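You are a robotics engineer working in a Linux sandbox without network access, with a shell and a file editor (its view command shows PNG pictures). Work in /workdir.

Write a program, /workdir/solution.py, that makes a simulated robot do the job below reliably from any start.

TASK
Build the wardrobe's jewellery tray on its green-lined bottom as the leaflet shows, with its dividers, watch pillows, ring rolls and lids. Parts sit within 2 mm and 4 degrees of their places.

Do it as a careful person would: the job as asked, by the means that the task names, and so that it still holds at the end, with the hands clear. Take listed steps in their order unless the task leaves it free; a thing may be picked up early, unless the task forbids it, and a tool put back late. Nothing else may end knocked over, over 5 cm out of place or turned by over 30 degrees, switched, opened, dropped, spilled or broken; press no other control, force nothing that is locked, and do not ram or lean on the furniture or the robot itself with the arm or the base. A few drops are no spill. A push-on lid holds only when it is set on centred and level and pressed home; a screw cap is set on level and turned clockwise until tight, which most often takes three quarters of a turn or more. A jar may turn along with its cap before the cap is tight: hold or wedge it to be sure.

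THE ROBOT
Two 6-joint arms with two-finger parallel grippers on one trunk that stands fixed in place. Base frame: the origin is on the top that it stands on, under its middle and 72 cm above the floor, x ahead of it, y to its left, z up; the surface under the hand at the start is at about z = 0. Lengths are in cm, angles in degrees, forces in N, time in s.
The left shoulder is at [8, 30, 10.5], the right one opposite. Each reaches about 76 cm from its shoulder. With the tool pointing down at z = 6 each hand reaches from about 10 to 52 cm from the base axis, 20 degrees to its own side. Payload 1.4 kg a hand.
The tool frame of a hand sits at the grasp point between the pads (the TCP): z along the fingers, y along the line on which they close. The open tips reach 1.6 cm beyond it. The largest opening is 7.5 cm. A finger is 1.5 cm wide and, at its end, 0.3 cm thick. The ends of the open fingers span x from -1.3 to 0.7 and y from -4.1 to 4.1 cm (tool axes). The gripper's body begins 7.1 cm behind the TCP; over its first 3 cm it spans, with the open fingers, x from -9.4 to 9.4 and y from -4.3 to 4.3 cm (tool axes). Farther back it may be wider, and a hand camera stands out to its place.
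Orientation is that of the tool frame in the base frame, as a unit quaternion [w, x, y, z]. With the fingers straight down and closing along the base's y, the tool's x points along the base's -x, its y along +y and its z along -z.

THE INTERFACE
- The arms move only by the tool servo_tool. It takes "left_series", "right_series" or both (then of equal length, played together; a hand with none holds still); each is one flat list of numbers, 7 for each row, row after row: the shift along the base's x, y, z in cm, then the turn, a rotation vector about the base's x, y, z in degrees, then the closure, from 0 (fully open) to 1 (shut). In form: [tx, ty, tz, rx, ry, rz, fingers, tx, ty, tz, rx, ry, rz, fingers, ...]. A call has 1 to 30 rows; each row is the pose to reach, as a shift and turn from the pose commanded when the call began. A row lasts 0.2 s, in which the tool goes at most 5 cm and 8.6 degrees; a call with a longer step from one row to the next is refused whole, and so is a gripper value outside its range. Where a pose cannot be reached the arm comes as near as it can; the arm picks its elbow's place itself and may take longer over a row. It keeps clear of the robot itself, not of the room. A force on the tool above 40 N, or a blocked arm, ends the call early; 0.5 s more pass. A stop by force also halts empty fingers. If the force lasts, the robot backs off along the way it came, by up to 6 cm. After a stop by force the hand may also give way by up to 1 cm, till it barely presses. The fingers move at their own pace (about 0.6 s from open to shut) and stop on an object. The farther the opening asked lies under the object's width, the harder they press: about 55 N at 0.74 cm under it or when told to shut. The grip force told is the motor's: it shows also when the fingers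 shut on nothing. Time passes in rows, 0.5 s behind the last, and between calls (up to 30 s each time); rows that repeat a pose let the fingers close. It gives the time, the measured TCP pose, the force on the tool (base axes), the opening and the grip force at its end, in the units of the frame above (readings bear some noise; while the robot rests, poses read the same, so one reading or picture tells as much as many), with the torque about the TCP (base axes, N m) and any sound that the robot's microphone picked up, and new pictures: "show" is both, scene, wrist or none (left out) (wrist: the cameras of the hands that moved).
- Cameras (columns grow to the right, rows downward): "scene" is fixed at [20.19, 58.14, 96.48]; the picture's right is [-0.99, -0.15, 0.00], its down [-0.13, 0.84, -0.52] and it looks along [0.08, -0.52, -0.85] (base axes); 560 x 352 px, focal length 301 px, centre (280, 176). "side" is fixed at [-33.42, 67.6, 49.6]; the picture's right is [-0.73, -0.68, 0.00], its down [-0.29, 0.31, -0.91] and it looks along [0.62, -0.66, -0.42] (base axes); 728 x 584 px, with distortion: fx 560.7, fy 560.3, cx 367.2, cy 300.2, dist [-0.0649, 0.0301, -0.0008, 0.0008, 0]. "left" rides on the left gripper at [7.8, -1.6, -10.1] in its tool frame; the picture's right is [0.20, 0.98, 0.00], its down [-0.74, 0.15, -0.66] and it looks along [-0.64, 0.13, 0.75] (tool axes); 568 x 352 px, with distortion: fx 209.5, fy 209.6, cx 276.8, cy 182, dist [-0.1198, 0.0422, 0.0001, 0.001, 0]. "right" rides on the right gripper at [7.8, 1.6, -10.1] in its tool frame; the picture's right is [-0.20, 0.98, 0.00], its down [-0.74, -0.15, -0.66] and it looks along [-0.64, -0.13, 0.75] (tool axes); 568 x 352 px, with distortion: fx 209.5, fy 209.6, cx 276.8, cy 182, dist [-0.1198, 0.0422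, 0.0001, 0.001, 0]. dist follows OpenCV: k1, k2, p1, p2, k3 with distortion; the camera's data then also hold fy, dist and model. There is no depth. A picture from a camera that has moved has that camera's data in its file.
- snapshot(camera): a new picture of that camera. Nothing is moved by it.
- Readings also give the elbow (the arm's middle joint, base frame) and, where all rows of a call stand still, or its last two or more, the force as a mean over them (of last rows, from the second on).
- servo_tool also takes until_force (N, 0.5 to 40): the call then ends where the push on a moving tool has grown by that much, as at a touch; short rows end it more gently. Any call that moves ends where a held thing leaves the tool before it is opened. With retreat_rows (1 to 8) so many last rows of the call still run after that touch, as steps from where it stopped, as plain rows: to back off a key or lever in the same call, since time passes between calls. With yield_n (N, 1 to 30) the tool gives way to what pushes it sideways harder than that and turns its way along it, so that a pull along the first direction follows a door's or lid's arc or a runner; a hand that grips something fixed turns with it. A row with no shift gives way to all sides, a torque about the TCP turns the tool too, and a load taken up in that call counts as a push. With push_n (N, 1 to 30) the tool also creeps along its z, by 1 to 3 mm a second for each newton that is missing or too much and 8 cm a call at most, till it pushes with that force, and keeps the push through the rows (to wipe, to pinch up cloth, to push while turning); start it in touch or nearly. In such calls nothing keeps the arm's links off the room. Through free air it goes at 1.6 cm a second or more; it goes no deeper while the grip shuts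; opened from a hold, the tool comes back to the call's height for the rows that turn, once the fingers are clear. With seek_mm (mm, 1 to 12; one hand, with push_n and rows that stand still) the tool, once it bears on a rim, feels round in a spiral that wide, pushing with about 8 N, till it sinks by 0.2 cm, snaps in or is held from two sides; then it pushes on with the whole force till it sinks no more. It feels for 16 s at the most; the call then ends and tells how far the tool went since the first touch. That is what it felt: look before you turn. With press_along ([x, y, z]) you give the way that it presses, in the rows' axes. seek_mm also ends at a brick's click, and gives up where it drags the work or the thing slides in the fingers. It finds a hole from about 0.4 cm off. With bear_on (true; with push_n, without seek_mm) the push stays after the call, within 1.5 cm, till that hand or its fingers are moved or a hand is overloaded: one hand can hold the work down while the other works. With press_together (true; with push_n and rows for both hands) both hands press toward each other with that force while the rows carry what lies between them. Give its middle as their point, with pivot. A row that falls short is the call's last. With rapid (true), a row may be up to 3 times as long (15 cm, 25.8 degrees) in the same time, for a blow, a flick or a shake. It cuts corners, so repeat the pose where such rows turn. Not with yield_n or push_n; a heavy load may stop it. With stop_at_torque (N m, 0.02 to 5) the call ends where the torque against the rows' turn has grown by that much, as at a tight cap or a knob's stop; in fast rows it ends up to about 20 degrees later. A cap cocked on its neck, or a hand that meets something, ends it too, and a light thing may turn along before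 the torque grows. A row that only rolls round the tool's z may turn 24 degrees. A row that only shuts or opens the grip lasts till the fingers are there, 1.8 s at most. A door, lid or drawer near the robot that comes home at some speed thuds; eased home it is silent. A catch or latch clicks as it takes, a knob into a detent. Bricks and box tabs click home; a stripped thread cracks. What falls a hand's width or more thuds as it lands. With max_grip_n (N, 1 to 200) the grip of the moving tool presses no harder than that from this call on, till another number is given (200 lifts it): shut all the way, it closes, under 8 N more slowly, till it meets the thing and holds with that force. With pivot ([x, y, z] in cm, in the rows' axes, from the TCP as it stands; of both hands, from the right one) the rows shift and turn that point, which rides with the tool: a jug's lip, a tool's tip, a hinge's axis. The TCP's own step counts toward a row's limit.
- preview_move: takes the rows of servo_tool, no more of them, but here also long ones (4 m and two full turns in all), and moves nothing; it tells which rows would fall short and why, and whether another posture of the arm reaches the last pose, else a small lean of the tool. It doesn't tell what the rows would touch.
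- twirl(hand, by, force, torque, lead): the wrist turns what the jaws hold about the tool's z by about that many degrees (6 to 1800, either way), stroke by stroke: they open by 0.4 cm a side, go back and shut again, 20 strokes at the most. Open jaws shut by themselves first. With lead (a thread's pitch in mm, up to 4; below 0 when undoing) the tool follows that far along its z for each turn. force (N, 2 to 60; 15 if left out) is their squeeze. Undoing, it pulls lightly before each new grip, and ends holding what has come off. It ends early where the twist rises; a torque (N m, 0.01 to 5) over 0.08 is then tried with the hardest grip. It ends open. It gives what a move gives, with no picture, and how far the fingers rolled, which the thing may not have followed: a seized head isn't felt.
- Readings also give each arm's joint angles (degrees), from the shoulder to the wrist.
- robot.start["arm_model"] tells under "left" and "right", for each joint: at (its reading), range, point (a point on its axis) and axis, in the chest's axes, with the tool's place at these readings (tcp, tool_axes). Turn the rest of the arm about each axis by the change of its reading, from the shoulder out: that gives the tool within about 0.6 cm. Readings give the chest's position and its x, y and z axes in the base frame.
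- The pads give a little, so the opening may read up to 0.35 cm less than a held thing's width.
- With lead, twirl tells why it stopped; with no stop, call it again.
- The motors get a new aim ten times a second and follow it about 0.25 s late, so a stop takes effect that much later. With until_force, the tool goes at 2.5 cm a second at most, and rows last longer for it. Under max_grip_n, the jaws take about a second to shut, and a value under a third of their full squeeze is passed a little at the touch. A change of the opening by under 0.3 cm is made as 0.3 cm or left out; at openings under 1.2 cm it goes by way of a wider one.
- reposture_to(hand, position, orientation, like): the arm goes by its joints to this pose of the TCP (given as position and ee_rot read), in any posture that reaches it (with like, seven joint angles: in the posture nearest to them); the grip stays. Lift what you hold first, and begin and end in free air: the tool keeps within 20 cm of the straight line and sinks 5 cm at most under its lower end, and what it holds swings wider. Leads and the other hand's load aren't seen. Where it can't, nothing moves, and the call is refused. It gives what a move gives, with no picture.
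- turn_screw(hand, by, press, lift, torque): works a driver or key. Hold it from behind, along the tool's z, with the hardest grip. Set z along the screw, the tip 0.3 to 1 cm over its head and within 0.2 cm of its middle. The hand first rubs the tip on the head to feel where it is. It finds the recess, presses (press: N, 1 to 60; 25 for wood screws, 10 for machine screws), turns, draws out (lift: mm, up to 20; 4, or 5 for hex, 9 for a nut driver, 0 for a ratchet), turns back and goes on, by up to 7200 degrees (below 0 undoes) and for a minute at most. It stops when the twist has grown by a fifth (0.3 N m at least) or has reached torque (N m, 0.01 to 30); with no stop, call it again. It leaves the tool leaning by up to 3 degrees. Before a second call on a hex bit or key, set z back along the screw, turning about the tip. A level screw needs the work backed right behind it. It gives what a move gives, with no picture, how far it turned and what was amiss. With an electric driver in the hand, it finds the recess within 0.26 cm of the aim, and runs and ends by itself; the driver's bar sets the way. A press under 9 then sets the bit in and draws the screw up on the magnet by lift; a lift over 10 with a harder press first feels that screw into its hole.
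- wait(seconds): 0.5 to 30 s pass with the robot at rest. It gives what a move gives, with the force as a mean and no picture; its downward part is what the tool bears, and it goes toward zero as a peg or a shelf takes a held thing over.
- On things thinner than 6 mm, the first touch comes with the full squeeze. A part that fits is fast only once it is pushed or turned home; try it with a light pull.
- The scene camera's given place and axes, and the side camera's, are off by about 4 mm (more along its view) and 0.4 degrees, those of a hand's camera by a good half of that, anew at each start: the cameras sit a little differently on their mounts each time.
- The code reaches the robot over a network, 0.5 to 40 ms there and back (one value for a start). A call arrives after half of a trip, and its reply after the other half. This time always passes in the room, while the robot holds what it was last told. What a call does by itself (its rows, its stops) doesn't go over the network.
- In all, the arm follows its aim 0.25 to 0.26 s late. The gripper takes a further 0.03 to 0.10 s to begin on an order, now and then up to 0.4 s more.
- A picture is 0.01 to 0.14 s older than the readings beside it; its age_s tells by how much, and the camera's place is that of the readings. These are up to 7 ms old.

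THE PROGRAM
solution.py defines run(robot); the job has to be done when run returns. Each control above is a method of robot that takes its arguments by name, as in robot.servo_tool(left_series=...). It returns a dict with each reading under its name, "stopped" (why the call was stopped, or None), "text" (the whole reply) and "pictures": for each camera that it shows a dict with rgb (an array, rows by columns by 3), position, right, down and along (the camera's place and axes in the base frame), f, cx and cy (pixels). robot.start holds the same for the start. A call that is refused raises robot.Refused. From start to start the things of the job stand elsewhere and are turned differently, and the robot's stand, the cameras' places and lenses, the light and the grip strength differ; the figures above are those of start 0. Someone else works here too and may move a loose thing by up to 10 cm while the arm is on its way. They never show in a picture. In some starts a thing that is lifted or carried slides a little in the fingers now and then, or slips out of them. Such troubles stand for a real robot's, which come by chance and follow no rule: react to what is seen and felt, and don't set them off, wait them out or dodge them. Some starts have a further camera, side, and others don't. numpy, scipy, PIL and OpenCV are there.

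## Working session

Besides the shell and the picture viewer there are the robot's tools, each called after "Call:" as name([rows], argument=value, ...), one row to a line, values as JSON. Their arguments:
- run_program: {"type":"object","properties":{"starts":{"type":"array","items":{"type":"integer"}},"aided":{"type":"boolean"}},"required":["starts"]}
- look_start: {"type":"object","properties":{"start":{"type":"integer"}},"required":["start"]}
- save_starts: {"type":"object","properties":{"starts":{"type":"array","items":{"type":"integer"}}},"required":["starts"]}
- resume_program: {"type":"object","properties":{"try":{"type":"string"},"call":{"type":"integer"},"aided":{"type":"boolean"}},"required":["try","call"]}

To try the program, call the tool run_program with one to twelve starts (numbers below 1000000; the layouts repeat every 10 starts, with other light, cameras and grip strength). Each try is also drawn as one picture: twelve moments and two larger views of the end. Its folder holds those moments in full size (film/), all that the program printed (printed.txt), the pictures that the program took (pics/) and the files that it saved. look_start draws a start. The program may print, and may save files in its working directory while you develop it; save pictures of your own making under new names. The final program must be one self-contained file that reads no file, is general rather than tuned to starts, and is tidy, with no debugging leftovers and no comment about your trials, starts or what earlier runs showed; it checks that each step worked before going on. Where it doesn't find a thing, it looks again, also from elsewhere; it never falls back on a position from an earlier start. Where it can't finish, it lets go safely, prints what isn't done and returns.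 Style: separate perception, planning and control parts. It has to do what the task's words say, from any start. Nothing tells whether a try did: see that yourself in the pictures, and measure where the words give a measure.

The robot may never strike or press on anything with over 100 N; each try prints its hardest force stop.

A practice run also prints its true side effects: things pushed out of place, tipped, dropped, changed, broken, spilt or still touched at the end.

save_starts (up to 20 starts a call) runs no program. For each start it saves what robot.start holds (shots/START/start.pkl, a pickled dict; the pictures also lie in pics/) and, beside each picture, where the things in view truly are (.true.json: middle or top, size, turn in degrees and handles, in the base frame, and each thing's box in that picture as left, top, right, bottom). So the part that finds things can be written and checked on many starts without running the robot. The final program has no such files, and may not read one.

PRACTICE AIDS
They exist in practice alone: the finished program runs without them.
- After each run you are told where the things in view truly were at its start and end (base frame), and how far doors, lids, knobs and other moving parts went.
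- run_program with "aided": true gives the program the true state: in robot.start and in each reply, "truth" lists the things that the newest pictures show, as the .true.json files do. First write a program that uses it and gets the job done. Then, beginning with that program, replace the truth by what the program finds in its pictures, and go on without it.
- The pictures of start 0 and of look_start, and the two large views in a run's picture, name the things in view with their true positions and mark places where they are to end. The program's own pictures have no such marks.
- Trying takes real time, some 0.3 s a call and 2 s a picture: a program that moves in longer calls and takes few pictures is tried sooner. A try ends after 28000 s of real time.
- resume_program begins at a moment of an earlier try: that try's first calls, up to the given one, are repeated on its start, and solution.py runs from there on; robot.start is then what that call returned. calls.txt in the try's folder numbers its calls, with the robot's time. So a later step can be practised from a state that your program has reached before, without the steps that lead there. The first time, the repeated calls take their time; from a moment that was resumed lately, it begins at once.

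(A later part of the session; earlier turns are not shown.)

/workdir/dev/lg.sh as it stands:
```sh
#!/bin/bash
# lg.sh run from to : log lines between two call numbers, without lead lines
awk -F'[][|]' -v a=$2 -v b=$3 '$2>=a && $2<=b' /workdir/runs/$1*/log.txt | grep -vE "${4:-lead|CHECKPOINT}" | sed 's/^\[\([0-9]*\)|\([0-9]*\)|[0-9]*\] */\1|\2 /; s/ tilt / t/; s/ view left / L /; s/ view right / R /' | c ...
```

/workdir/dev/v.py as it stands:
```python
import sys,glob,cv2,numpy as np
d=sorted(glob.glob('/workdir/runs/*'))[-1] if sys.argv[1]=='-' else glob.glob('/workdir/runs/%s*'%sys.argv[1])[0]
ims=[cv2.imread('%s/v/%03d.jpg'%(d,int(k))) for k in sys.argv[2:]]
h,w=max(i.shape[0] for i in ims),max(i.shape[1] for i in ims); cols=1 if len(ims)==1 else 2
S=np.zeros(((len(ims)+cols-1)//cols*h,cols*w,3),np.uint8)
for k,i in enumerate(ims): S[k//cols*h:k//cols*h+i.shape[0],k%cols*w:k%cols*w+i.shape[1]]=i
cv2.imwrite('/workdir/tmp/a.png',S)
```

```bash
cd /workdir; dev/lg.sh 023_start78 405 528 "CHECKPOINT" 175 | cut -c1-175 | grep -v "^[0-9|]* lead \(9\|12\|15\|13\|11\|10\) " | head -90
```

```text
405|162 L rro H 12/0.75,7/0.92 moved 0.01 0.1 T(-0.2 -0.0 -0.0 t1) | rro0.2 bbo0.5
405|162 lower 0 2.38 ok
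405|162 RELEASE ring roll 0.05 -0.15 2.35 -0.75 -0.20 0.06
406|162 lead 5 T dq 0.02 0.13 -0.15 0.06 0.03 0.07 q 32 -10 128 62 89 -64 F 1 0 2 w 2.48
408|162 lead 6  dq -0.02 0.29 0.42 -0.30 0.01 0.04 q 32 -11 120 71 89 -64 F 1 0 -2 w 3.47
408|162 PRESS ring roll
410|163 L bbo  38/0.67,10/0.93 37/0.67,10/0.93 moved 0.02 0.0 T(-0.3 -0.0 0.0 t0) | rro0.1
412|164 L bbo  34/0.58,9/0.72 33/0.59,8/0.76 moved 0.01 0.0 T(-0.3 -0.0 0.0 t0) | rro0.2
413|164 lead 18 T dq 0.34 -1.60 -1.70 2.01 0.50 0.35 q 32 -11 129 60 89 -64 F -2 -2 11 w 0.00
413|164 press 4.16
414|165 L bbo  30/0.43,9/0.16 29/0.46,8/0.21 moved 0.02 0.0 T(-0.3 -0.0 0.0 t0) | rro0.2
415|165 lead 7  dq 0.11 0.15 0.57 -0.38 0.23 -0.07 q 32 -11 123 68 89 -64 F -1 0 -2 w 0.00
415|165 PLACED lwa 0.05 ok; lwa 0.04 ok; swa 0.03 ok; swa 0.09 ok; ldi 0.06 ok; ldi 0.07 ok; sdi 0.08 ok; sdi 0.01 ok; rro 0.00 ok; rro 0.00 ok;
415|165 TAKE watch pillow left 43.44 55.24 1.93 fit t9 at 0.00 0.00 3.40
418|166 L wpi  70/0.00,29/0.01 71/0.01,31/0.03 moved 0.00 0.0 T(17.5 -3.9 -0.0 t0) |
418|166 TROUBLE the watch pillow is not where it was
418|166 RECOVER
420|166 lead 2  dq 0.34 0.19 -0.65 0.43 0.07 0.17 q -35 44 45 85 97 52 F 2 0 1 w 7.00
432|171 sift 5 rro0.15/42 rro0.31/43 LOST:wpi0.85/43
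432|171 sift 5 rro0.15/43 rro0.32/43
432|171 FOUND wpi(55,41,1.9) wpi(61,52,2.0) lli(44,-11,1.4) lli(44,3,1.4) bbo(26,23,1.2) lho(29,57,1.2) sho(27,-4,1.1) lle(63,-8,11.8)
432|171 TAKE watch pillow left 55.26 40.94 1.92 fit t29 at 0.00 0.00 3.40
435|172 L wpi  66/0.96,28/0.95 moved 0.04 0.6 T(-0.2 -0.1 -0.0 t0) |
437|173 L wpi  66/0.95,26/0.91 moved 0.01 0.1 T(-0.2 -0.1 -0.0 t0) |
439|174 L wpi  66/0.96,27/0.95 moved 0.01 0.0 T(-0.2 -0.1 -0.0 t0) |
441|175 L wpi  65/0.95,28/0.96 moved 0.01 0.1 T(-0.2 -0.1 -0.0 t0) |
443|176 L wpi  66/0.93,27/0.89 moved 0.01 0.1 T(-0.2 -0.1 -0.0 t0) |
444|176 gripped 4.96
445|176 lead 6  dq -0.06 -0.62 0.32 -0.34 -0.06 -0.06 q 1 58 40 83 119 -87 F -6 1 -2 w 4.96
446|177 L wpi H 36/0.91,27/0.91 moved 0.05 0.1 T(-0.3 -0.1 -0.1 t1) |
449|178 L wpi H 34/0.44,28/0.50 36/0.83,28/0.88 moved 0.67 0.3 T(-0.3 -0.0 0.0 t2) | rro0.5 bbo0.6
451|179 L wpi H 32/0.93,26/0.95 moved 0.01 0.2 T(-0.2 -0.0 0.1 t1) | bbo0.5
453|180 L wpi H 36/0.90,25/0.89 moved 0.01 0.1 T(-0.3 0.0 0.1 t0) | rro0.3 bbo0.5
454|180 lead 29 T dq -0.17 -0.65 -0.63 0.82 -0.72 -0.02 q 8 -9 138 50 58 92 F 1 2 2 w 4.96
455|181 L wpi H 27/0.76,16/0.62 moved 0.03 0.3 T(-0.2 0.0 0.1 t1) |
455|181 lower 0 1.70 ok
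455|181 RELEASE watch pillow -0.03 -0.19 1.65 -0.54 0.35 0.08
456|181 lead 4 T dq -0.07 -0.23 0.02 0.34 -0.16 0.21 q 8 -9 138 50 57 93 F -1 0 -1 w 4.96
458|181 lead 6  dq 0.32 0.18 0.22 -0.06 -0.10 0.49 q 2 -11 131 62 58 86 F 0 -2 0 w 5.98
458|181 PRESS watch pillow
461|182 L bbo  123/0.64,51/0.45 123/0.64,51/0.46 moved 0.02 0.0 T(-0.3 -0.0 0.0 t0) | rro0.2
463|183 L bbo  124/0.57,54/0.31 124/0.57,54/0.31 moved 0.02 0.0 T(-0.2 -0.0 0.0 t0) | rro0.2
464|183 lead 18 T dq -0.01 -1.37 -1.50 2.03 0.11 0.12 q 46 2 116 61 88 -50 F 0 0 9 w 0.00
464|183 press 4.70
465|184 L bbo  113/0.51,53/0.26 113/0.52,53/0.29 moved 0.00 0.0 T(-0.2 -0.0 0.0 t0) | rro0.5 rro0.2 wpi0.6
466|184 lead 7  dq 0.04 0.22 0.29 0.14 0.07 -0.03 q 46 1 110 69 88 -50 F 1 -2 -1 w 0.00
466|184 PLACED lwa 0.07 ok; lwa 0.04 ok; swa 0.04 ok; swa 0.09 ok; ldi 0.07 ok; ldi 0.09 ok; sdi 0.09 ok; sdi 0.05 ok; rro 0.04 ok; rro 0.00 ok; wpi 0.05 ok;
466|184 TAKE watch pillow left 61.19 51.45 1.97 stand t33 at 0.00 0.43 3.34
469|185 L wpi  69/0.93,17/0.82 moved 0.28 0.3 T(-0.3 -0.4 -0.1 t0) |
471|186 L wpi  63/0.93,4/0.72 moved 0.07 0.1 T(-0.2 -0.4 -0.1 t0) |
473|187 L wpi  59/0.92,5/0.69 moved 0.04 0.1 T(-0.2 -0.3 -0.1 t0) |
474|187 gripped 5.34
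475|187 lead 8  dq -0.12 -0.20 0.31 -0.06 -0.14 0.01 q -23 55 37 56 98 45 F -11 -5 -4 w 5.34
476|188 L wpi H 50/0.24,14/0.38 49/0.37,14/0.57 51/0.01,14/0.01 moved 0.19 0.5 T(-0.5 -0.0 -0.3 t0) |
476|188 STAND 48.57 33.94 0.00 88.16
478|189 L wpi H 50/0.33,14/0.49 49/0.37,14/0.52 50/0.36,14/0.39 moved 0.00 0.0 T(-0.7 0.1 -0.3 t13) |
478|189 TROUBLE the watch pillow has shifted in the fingers
478|189 RECOVER
481|189 lead 8  dq -0.25 -0.68 1.81 -1.31 -0.11 0.12 q 0 32 63 83 119 88 F -3 0 -2 w 5.34
490|194 sift 5 rro0.66/19 rro0.53/10
490|194 FOUND wpi(18,50,22.2) lli(44,-11,1.4) lli(44,3,1.4) bbo(26,23,1.2) lho(29,57,1.3) sho(27,-4,1.1) lle(63,-8,11.8)
490|194 STAND 48.57 33.94 0.00 88.16
492|195 L wpi H 50/0.30,14/0.48 49/0.36,14/0.52 49/0.37,14/0.51 moved 0.00 0.0 T(-0.7 0.1 -0.3 t15) |
492|195 TROUBLE the watch pillow has shifted in the fingers
492|195 RECOVER
495|195 lead 8  dq -0.36 -0.43 0.93 -0.67 -0.33 -0.21 q 0 32 62 83 119 88 F -4 0 -2 w 5.30
506|200 sift 5 rro0.58/36 rro0.59/14
506|200 FOUND wpi(18,50,22.5) lli(44,-11,1.4) lli(44,3,1.4) bbo(26,23,1.2) lho(29,57,1.3) sho(27,-4,1.1) lle(63,-8,11.8)
506|200 STAND 16.51 -22.23 0.00 -53.08
509|201 L wpi H 51/0.08,14/0.02 51/0.09,14/0.00 49/0.07,14/0.00 moved 0.00 0.0 T(0.0 0.3 -0.4 t12) |
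509|201 TROUBLE the watch pillow has shifted in the fingers
509|201 RECOVER
512|201 lead 8  dq 0.05 -0.54 0.94 -0.37 0.03 0.17 q 80 46 40 66 100 24 F 0 0 2 w 5.24
513|201 REPLY stopped in row 26 (left hand): the held thing left the tool; the commanded pose is now the measured one |
513|201 TROUBLE the left arm was stopped: stopped in row 26 (left hand): the held thing left the tool; the commanded pose is now the measured one
513|201 RECOVER
517|201 lead 6  dq -0.51 0.21 0.25 -0.59 -0.50 -0.38 q -26 -6 76 78 93 6 F -2 0 -2 w 0.99
526|206 sift 5 rro0.53/19 rro0.49/54 LOST:wpi0.83/78
526|206 sift 5 rro0.51/19 rro0.54/54 LOST:wpi0.55/136
526|206 sift 5 rro0.54/18 rro0.54/54 wpi0.55/136
526|206 FOUND wpi(38,45,2.4)~ lli(44,-10,1.3) lli(44,3,1.4) bbo(26,23,1.2) lho(29,57,1.3) sho(26,-4,1.1) lle(63,-8,11.8)
526|206 TROUBLE no watch pillow is within reach
528|206 UNDONE watch pillow lid lid
528|206 END 1990s
```

```bash
cd /workdir; python dev/v.py 023_start78 187 188 189 206
```

```text
(no output)
```

View /workdir/tmp/a.png

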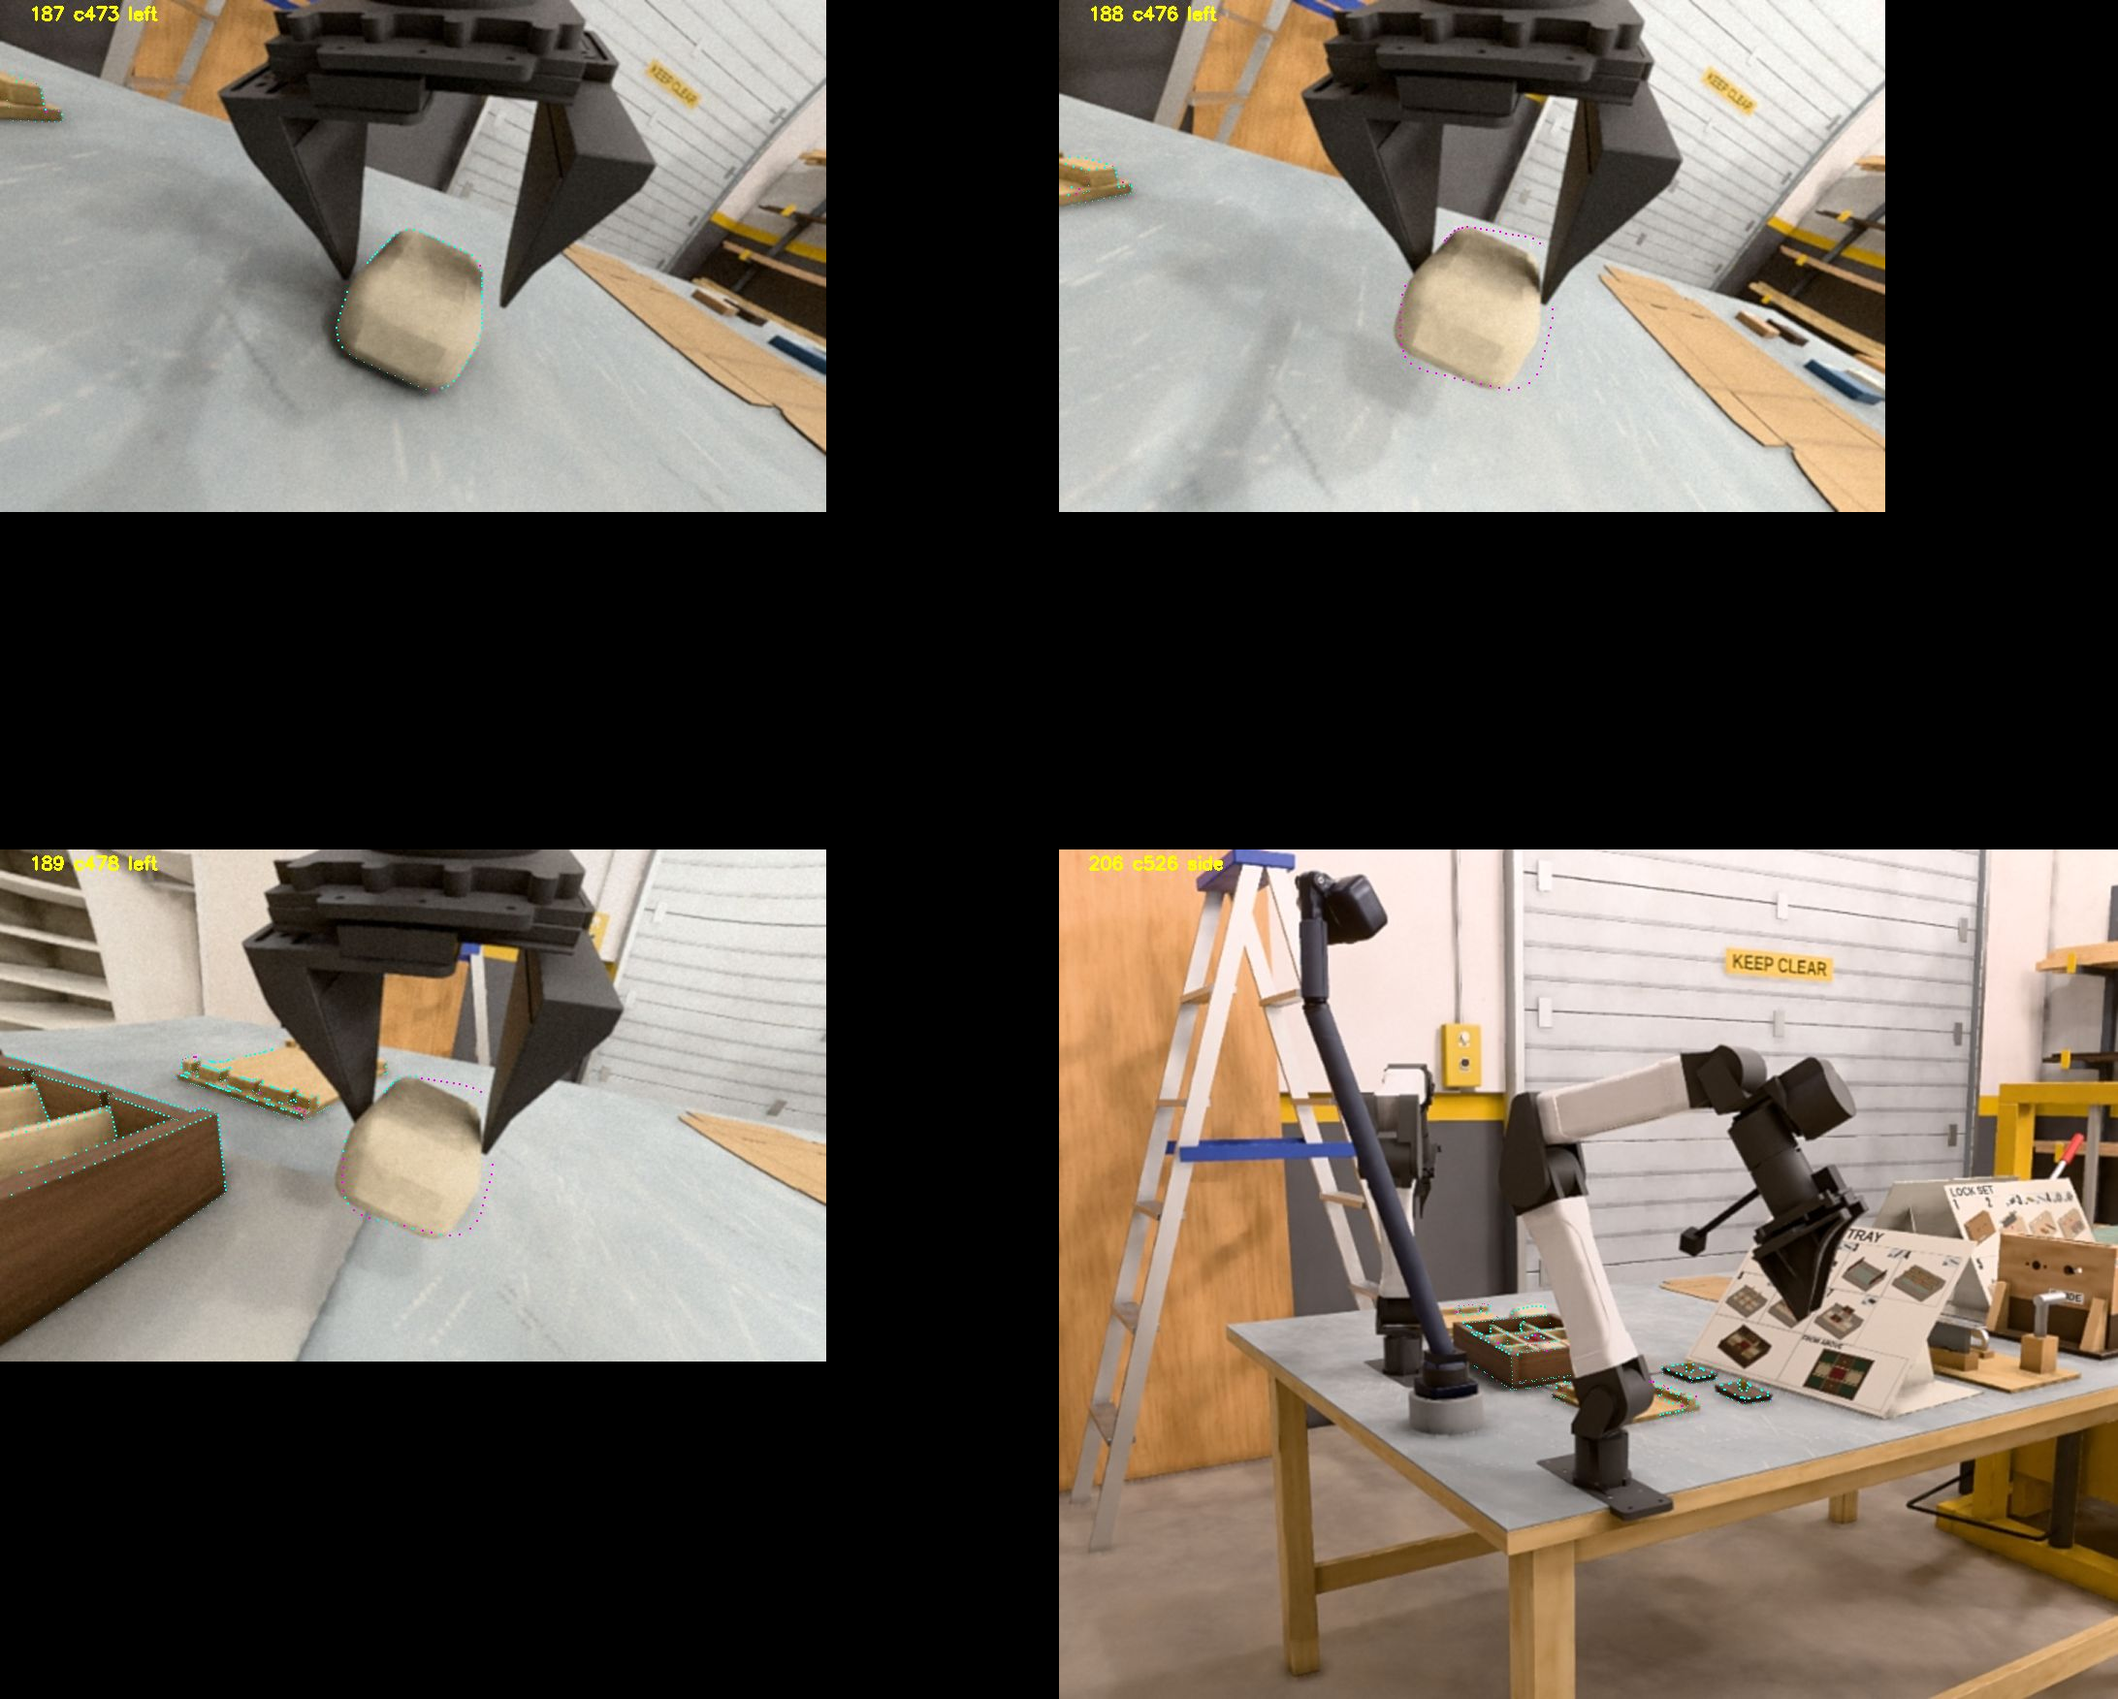

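```bash
cd /workdir; grep -H -B6 "left the tool\|slipped out" runs/0{1,2}*/log.txt | grep -E "H |TAKE|slipped" | grep -v REPLY | sed 's/\/log.txt.\[/ /' | awk '{print $1,$3,$4,$5,$6}' | uniq | cut -c1-80 | head -30; grep -n "def \|^[A-Z_]* =" src/40_finder.py; sed -n '/^AT_REST/,/^def /p' src/40_finder.py | head -40
```

```text
runs/023_start78 view left wpi H
7:CELL = .5
8:CELLS = np.dstack(np.mgrid[-20:90:CELL, -95:95:CELL])
11:LEAFLET_PRINT = '''
17:def cell_values(chart, points):
22:def blend(views, images, z=0, normal=(0, 0, 1)):
33:def find_table(views):
47:def find_leaflet(views, table):
68:def probes(shape, count):
90:    def __init__(self, view, table, bodies, slack):
104:    def include(self, bodies):
118:    def gain(self, points, materials):
134:    def __init__(self, kind, shape, how, witnesses, rng):
140:    def gains(self, poses, which=slice(None)):
154:    def scatter(self, rest, table, count=3000):
169:    def climb(self, poses, spread):
185:    def match(self, T):
196:def rests(kind):
205:def ways_round(shape):
211:def like_before(body, T):
217:def mark_evidence(body, T, view, others):
241:    def __init__(self, tracker):
245:    def within(self, reach):
250:    def witnesses(self, views, rough=False):
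254:    def overlaps(self, shape, T, how):
264:    def starts(self, search):
281:    def locate(self, search):
286:    def merit(self, search, match):
295:    def find(self, views, kinds, hows, rough=False):
317:    def turn_right(self, body, views):
327:    def glance(self, views):
333:    def first_look(self, views):
342:    def sift(self, views, least):
356:    def take_stock(self, views, hows):
```

```bash
cd /workdir; sed -n 1,16p src/40_finder.py; sed -n 130,372p src/40_finder.py; grep -c "left the tool\|slipped out" runs/*/printed.txt | grep -v ":0"
```

```text
# ======================================================================================
# Perception: finding things anywhere on the table
# ======================================================================================

CELL = .5
CELLS = np.dstack(np.mgrid[-20:90:CELL, -95:95:CELL])

# How dark the leaflet's print is, from 0 to 9, in rows from its top.
LEAFLET_PRINT = '''
    43333233223210000000  31112211112100110001  35875136531544215542  32464134521345112441
    22222212322121200000  24665256642565300000  22343223422334100000  11137653111127666300
    11278977111127887400  22223452212126666311'''.split()



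class Search:
    """Seeks the pose in which one more thing of a kind explains the most of some views."""

    def __init__(self, kind, shape, how, witnesses, rng):
        self.kind, self.shape, self.how, self.witnesses, self.rng = kind, shape, how, witnesses, rng
        self.probes = probes(shape, 600 if how == SEATED else 200).astype(np.float32)
        if how == SEATED:       # in a holder or the tray, parts hide all but each other's tops
            self.probes = self.probes[(self.probes[:, Z] > shape.high[Z] - 1) | (self.probes[:, 5] > 0)]

    def gains(self, poses, which=slice(None)):
        """For each pose the areas in all views that speak for it, against it, and that can tell."""
        rows, total = self.probes[which], np.zeros((len(poses), 3))
        points = apply_each(poses.astype(np.float32), rows[:, :3])
        middles = apply_each(poses, self.shape.middle[None])[:, 0]
        for witness in self.witnesses:
            uv, depth = witness.view.project(middles)
            near = np.flatnonzero(witness.view.inside(uv, -60) & (depth > 2))
            rays = witness.eye - middles[near]
            rays = (rays[:, None] @ poses[near, :3, :3])[:, 0] / norm(rays, axis=1)[:, None]
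            area = np.maximum(rays @ rows[:, 3:6].T, 0) * np.where(rows[:, 6] == BRASS, 6, 1)
            total[near] += (area[:, None] @ witness.gain(points[near], rows[:, 6].astype(int)))[:, 0]
        return total

    def scatter(self, rest, table, count=3000):
        """Poses like a given one, slid and turned to where the thing's colour is unexplained."""
        core = self.shape.solids[{BOTTOM: 1, LID: -1}.get(self.kind, 0)]
        cells = CELLS[::2, ::2][table[::2, ::2]]
        points = np.c_[cells, np.full(len(cells), apply(rest, core.cloud)[:, Z].mean())]
        pro, contra, _ = sum(witness.gain(points, core.material) for witness in self.witnesses).T
        anchors = cells[pro > .5 * contra + .2]
        if not len(anchors):
            return []
        poses = np.tile(rest, (count, 1, 1))
        poses[:, X, 3] += core.high[X] * self.rng.uniform(-.6, .6, count)
        poses = turn(Z, self.rng.uniform(0, 360, count)) @ poses
        poses[:, :2, 3] += self.rng.choice(anchors, count)
        return poses

    def climb(self, poses, spread):
        """Improves the best poses by ever smaller random steps, keeping ever fewer of them."""
        poses = poses[np.argsort(self.gains(poses, slice(40)) @ (-1, .15, 0))[:64]]
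        for scale, kept in zip(np.geomspace(1, .08, 10), (48, 32, 16, 12, 8, 6, 4, 3, 2, 1)):
            steps = scale * np.array(spread) * self.rng.normal(size=(len(poses), 9 + 60 // kept, 6))
            steps[:, 0] = 0
            tried = (poses @ pose(self.shape.middle))[:, None].repeat(steps.shape[1], 1)
            turns = Rotation.from_rotvec(steps[..., 3:].reshape(-1, 3), degrees=True).as_matrix()
            tried[..., :3, :3] = turns.reshape(len(poses), -1, 3, 3) @ tried[..., :3, :3]
            tried[..., :3, 3] += steps[..., :3]
            tried = tried @ pose(-self.shape.middle)
            gain = self.gains(tried.reshape(-1, 4, 4), slice(90 if kept > 10 else None))
            gain = gain.reshape(len(poses), -1, 3) @ (1, -min(1, .25 / scale), 0)
            poses = tried[np.arange(len(poses)), gain.argmax(1)][np.argsort(-gain.max(1))[:kept]]
        return poses[0]

    def match(self, T):
        pro, contra, most = self.gains(T[None])[0]
        if self.kind == LID and self.gains(T[None], self.probes[:, 6] == BRASS)[0] @ (1, 0, -.25) < 0:
            pro = 0
        return Match(pro - contra, most, T)


# A pose, the area that it explains in all views, and the most that it could.
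Match = namedtuple('Match', 'gain most pose')


def rests(kind):
    """The poses in which a thing may rest over the origin."""
    size = SHAPES[kind].size
    on_side = shift(z=size[Y] / 2) @ turn(X, 90) @ shift(z=-size[Z] / 2)
    if kind in BOARDS + CUSHIONS:
        return [np.eye(4), on_side]
    return [shift(z=.2 * (kind == BOTTOM))]


def ways_round(shape):
    """The four half turns, or none, that leave a thing's outline as it is."""
    about = pose(shape.middle)
    return [np.eye(4)] + [about @ turn(axis, 180) @ inv(about) for axis in (Z, X, Y)]


def like_before(body, T):
    """Of the poses that look like T, the one that is upright and heads as the body did."""
    ways = ways_round(body.shape)[:4 if body.kind in BOARDS + CUSHIONS else 2]
    return max((T @ way for way in ways), key=lambda W: 9 * W[Z, Z] + W[:3, X] @ body.value[:3, X])


def mark_evidence(body, T, view, others):
    """How much a view speaks for a board's grooves, notches and holes being where they are in
    pose T: they should look different from the wood beside them."""
    points, normals = apply(T, MARKS[body.kind][:, :3]), MARKS[body.kind][:, 3:] @ T[:3, :3].T
    inward = -np.sign(MARKS[body.kind][:, :1]) * T[:3, X]
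    rays = view.pose[:3, 3] - points
    lines = points[:, None] + np.array([-.2, 0, .2, 1.3, 1.7])[:, None] * inward[:, None]
    uv, depth = view.project(lines)
    scene = Scene([(b.shape, b.pose) for b in others] + view.robot.things, view.robot.balls)
    free = cast(view.pose[:3, 3], -rays, scene)[0] > .98
    facing = np.clip((rays * normals).sum(1) / norm(rays, axis=1) - .2, 0, .5)
    weight = free * view.inside(uv).all(1) * (depth.min(1) > 2) * facing \
        * np.clip(norm(uv[:, 3] - uv[:, 1], axis=1) / 1.3 - 2, 0, 8)
    colours = sample(view.rgb, uv) + 8
    beside = colours[:, 3:].mean(1, keepdims=True)
    contrast = (norm(colours[:, :3] - beside, axis=2) / norm(beside, axis=2)).max(1)
    return weight @ (np.minimum(contrast, .45) - .2)


class Finder:
    """Keeps the tracker's list of things complete and true."""

    LANDMARKS = (BOTTOM, *CUSHIONS, *HOLDERS)

    def __init__(self, tracker):
        self.tracker, self.rng = tracker, np.random.default_rng(0)
        self.table = self.bare_table = None

    def within(self, reach):
        """The table's cells that are no farther than this from an arm's base."""
        return self.table & np.any([norm(CELLS - hand.chain.base[:2], axis=2) < reach
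                                    for hand in self.tracker.hands.values()], 0)

    def witnesses(self, views, rough=False):
        return [Witness(view, self.within(72), self.tracker.resting,
                        14 if rough and view.camera in SIDES else 2) for view in views]

    def overlaps(self, shape, T, how):
        """Whether a shape in a pose would stand in the way of a known thing."""
        core = apply(T, shape.middle + .7 * (shape.skin - shape.middle))
        sole = core * (1, 1, 0) + (0, 0, max(0, apply(T, shape.skin)[:, Z].min()) + .3)
        points = np.vstack([core, sole]) if how == AT_REST else core
        return core[:, Z].min() < -.4 or any(
            how != SEATED and body.shape.distance(apply(inv(body.pose), points)).min() < -.25
            or body.kind in PLACES and shape.distance(apply(inv(T), body.middle)) < .3
            for body in self.tracker.bodies)

    def starts(self, search):
        """Groups of poses from which to seek a thing, and how far to stray from them."""
        kind, length = search.kind, search.shape.size[X]
        if search.how == SEATED:
            poses = [holder.pose @ shift(0, y, SLOT_FLOOR) for y in SLOTS
                     for holder in self.tracker.all(HELD_IN.get(kind))]
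            poses += [tray.pose @ place for tray in self.tracker.all(BOTTOM) for place in PLACES[kind]]
            free = [T for T in poses if not self.overlaps(search.shape, T, SEATED)]
            return [np.array(free)], (.3, .3, 0, 0, 0, 1)
        slide, swing = 1 + length / 20, 3 + 100 / length
        if search.how == AT_REST:
            return [search.scatter(rest, self.within(62)) for rest in rests(kind)], \
                (slide, slide, 0, 0, 0, swing)
        tumbled = rests(kind) + [shift(z=2) @ turn(X, 160)] * (kind == LID)
        return [search.scatter(shift(z=z) @ rest, self.within(62)) for rest in tumbled
                for z in (1, 3, 5)], (slide, slide, 1, 2 * swing, 2 * swing, swing)

    def locate(self, search):
        """The best match from each group of starts."""
        groups, spread = self.starts(search) if self.tracker.lost(search.kind) else ([], None)
        return [search.match(search.climb(poses, spread)) for poses in groups if len(poses)]

    def merit(self, search, match):
        """How much a match is to be preferred to others; nothing if it does not convince."""
        size = search.shape.size
        least = 2 if search.how == SEATED else .25 * size.prod() / size.min()
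        if match.gain < max(least, .4 * match.most) or self.overlaps(search.shape, match.pose, search.how):
            return 0
        return match.gain ** 2 / match.most * (1.1 if is_upright(match.pose) else 1) \
            * (.7 if search.how == TUMBLED else 1)

    def find(self, views, kinds, hows, rough=False):
        """Looks for the lost things of some kinds. Takes the best match of all first, and seeks
        anew wherever that has explained what another match was drawn to."""
        witnesses = self.witnesses(views, rough) if self.tracker.lost(*kinds) else []
        searches = [Search(kind, self.tracker.whole(kind), how, witnesses, self.rng)
                    for kind in kinds for how in hows]
        found = {search: self.locate(search) for search in searches}
        while options := [(merit, search, match) for search in searches for match in found[search]
                          if (merit := self.merit(search, match))]:
            _, best, match = max(options, key=lambda option: option[0])
            body, doubt = self.tracker.lost(best.kind)[0], 1 if rough else .4
            uneven = .2 if best.kind == BOTTOM else {SEATED: .03, AT_REST: .1, TUMBLED: .6}[best.how]
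            swing = 6 if best.kind in HOLDERS else doubt * (3 + 50 / body.shape.size[X])
            self.tracker.put(body, like_before(body, match.pose),
                             (doubt, doubt, uneven, 5 * uneven, 5 * uneven, swing))
            for witness in witnesses:
                witness.include([b for b in self.tracker.resting if body in (b, b.parent)])
            for search in searches:
                if search.kind == best.kind or search.how == SEATED and best.kind in BOARDS or any(
                        search.match(old.pose).gain < old.gain - .1 * old.most for old in found[search]):
                    found[search] = self.locate(search)

    def turn_right(self, body, views):
        """Turns a board's model to the way round that its marks have shown so far. Tells whether
        that is another way than before."""
        ways, others = ways_round(body.shape), [b for b in self.tracker.resting if b is not body]
        body.evidence += [sum(mark_evidence(body, body.pose @ way, view, others) for view in views)
                          for way in ways]
        best = body.evidence[:2 if body.kind == SHORT_WALL or is_upright(body.pose) else 4].argmax()
        body.value, body.evidence = body.value @ ways[best], body.evidence[np.arange(4) ^ best]
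        return best > 0

    def glance(self, views):
        """Finds the table and the leaflet on it."""
        self.table, self.bare_table = find_table(views)
        if (T := find_leaflet(views, self.table)) is not None:
            self.tracker.put(next(b for b in self.tracker.stock if b.kind == LEAFLET), T, np.zeros(6))

    def first_look(self, views):
        """Finds some landmarks roughly, only to set the cameras right by them."""
        self.glance(views)
        self.find(views, self.LANDMARKS, [AT_REST], rough=True)
        self.tracker.review(views)
        for body in self.tracker.bodies:
            self.tracker.lose(body)
        self.glance(views)

    def sift(self, views, least):
        """Fits everything to the views, and loses the things of whose edges less than a share
        shows. Tells whether there were any. A cushion's edges do not show in its cell."""
        tracker, support = self.tracker, self.tracker.review(views)
        for body in tracker.resting:
            seen = pooled([support[b] for b in support if body in (b, b.parent)])
            body.support = seen
            share = .3 if body.kind in HOLDERS else least
            missing = max(seen.expected * (share - seen.share),
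                          seen.expected_along * (share - .15 - seen.share_along))
            if missing > 4 and (body.kind not in CUSHIONS or tracker.seat_of(body) is None):
                tracker.lose(body)
        return len(tracker.bodies) < len(support)

    def take_stock(self, views, hows):
        """Looks for all things that are lost, and again for those that then fit badly."""
        unsure = self.tracker.lost(*BOARDS)
        for least in (.6, .5, .4):
            if self.tracker.lost(*self.LANDMARKS):
                self.find(views, (BOTTOM, *HOLDERS), [AT_REST])
                self.find(views, CUSHIONS, [SEATED, *hows])
                self.tracker.review(views)
            self.find(views, BOARDS, [SEATED])
            self.find(views, (*BOARDS, LID), [SEATED, *hows])
            if not self.sift(views, least):
                break
        for body in unsure:
            if body.known:
                self.turn_right(body, views)
runs/013_start54/printed.txt:1
runs/016_start61/printed.txt:1
runs/023_start78/printed.txt:2
```

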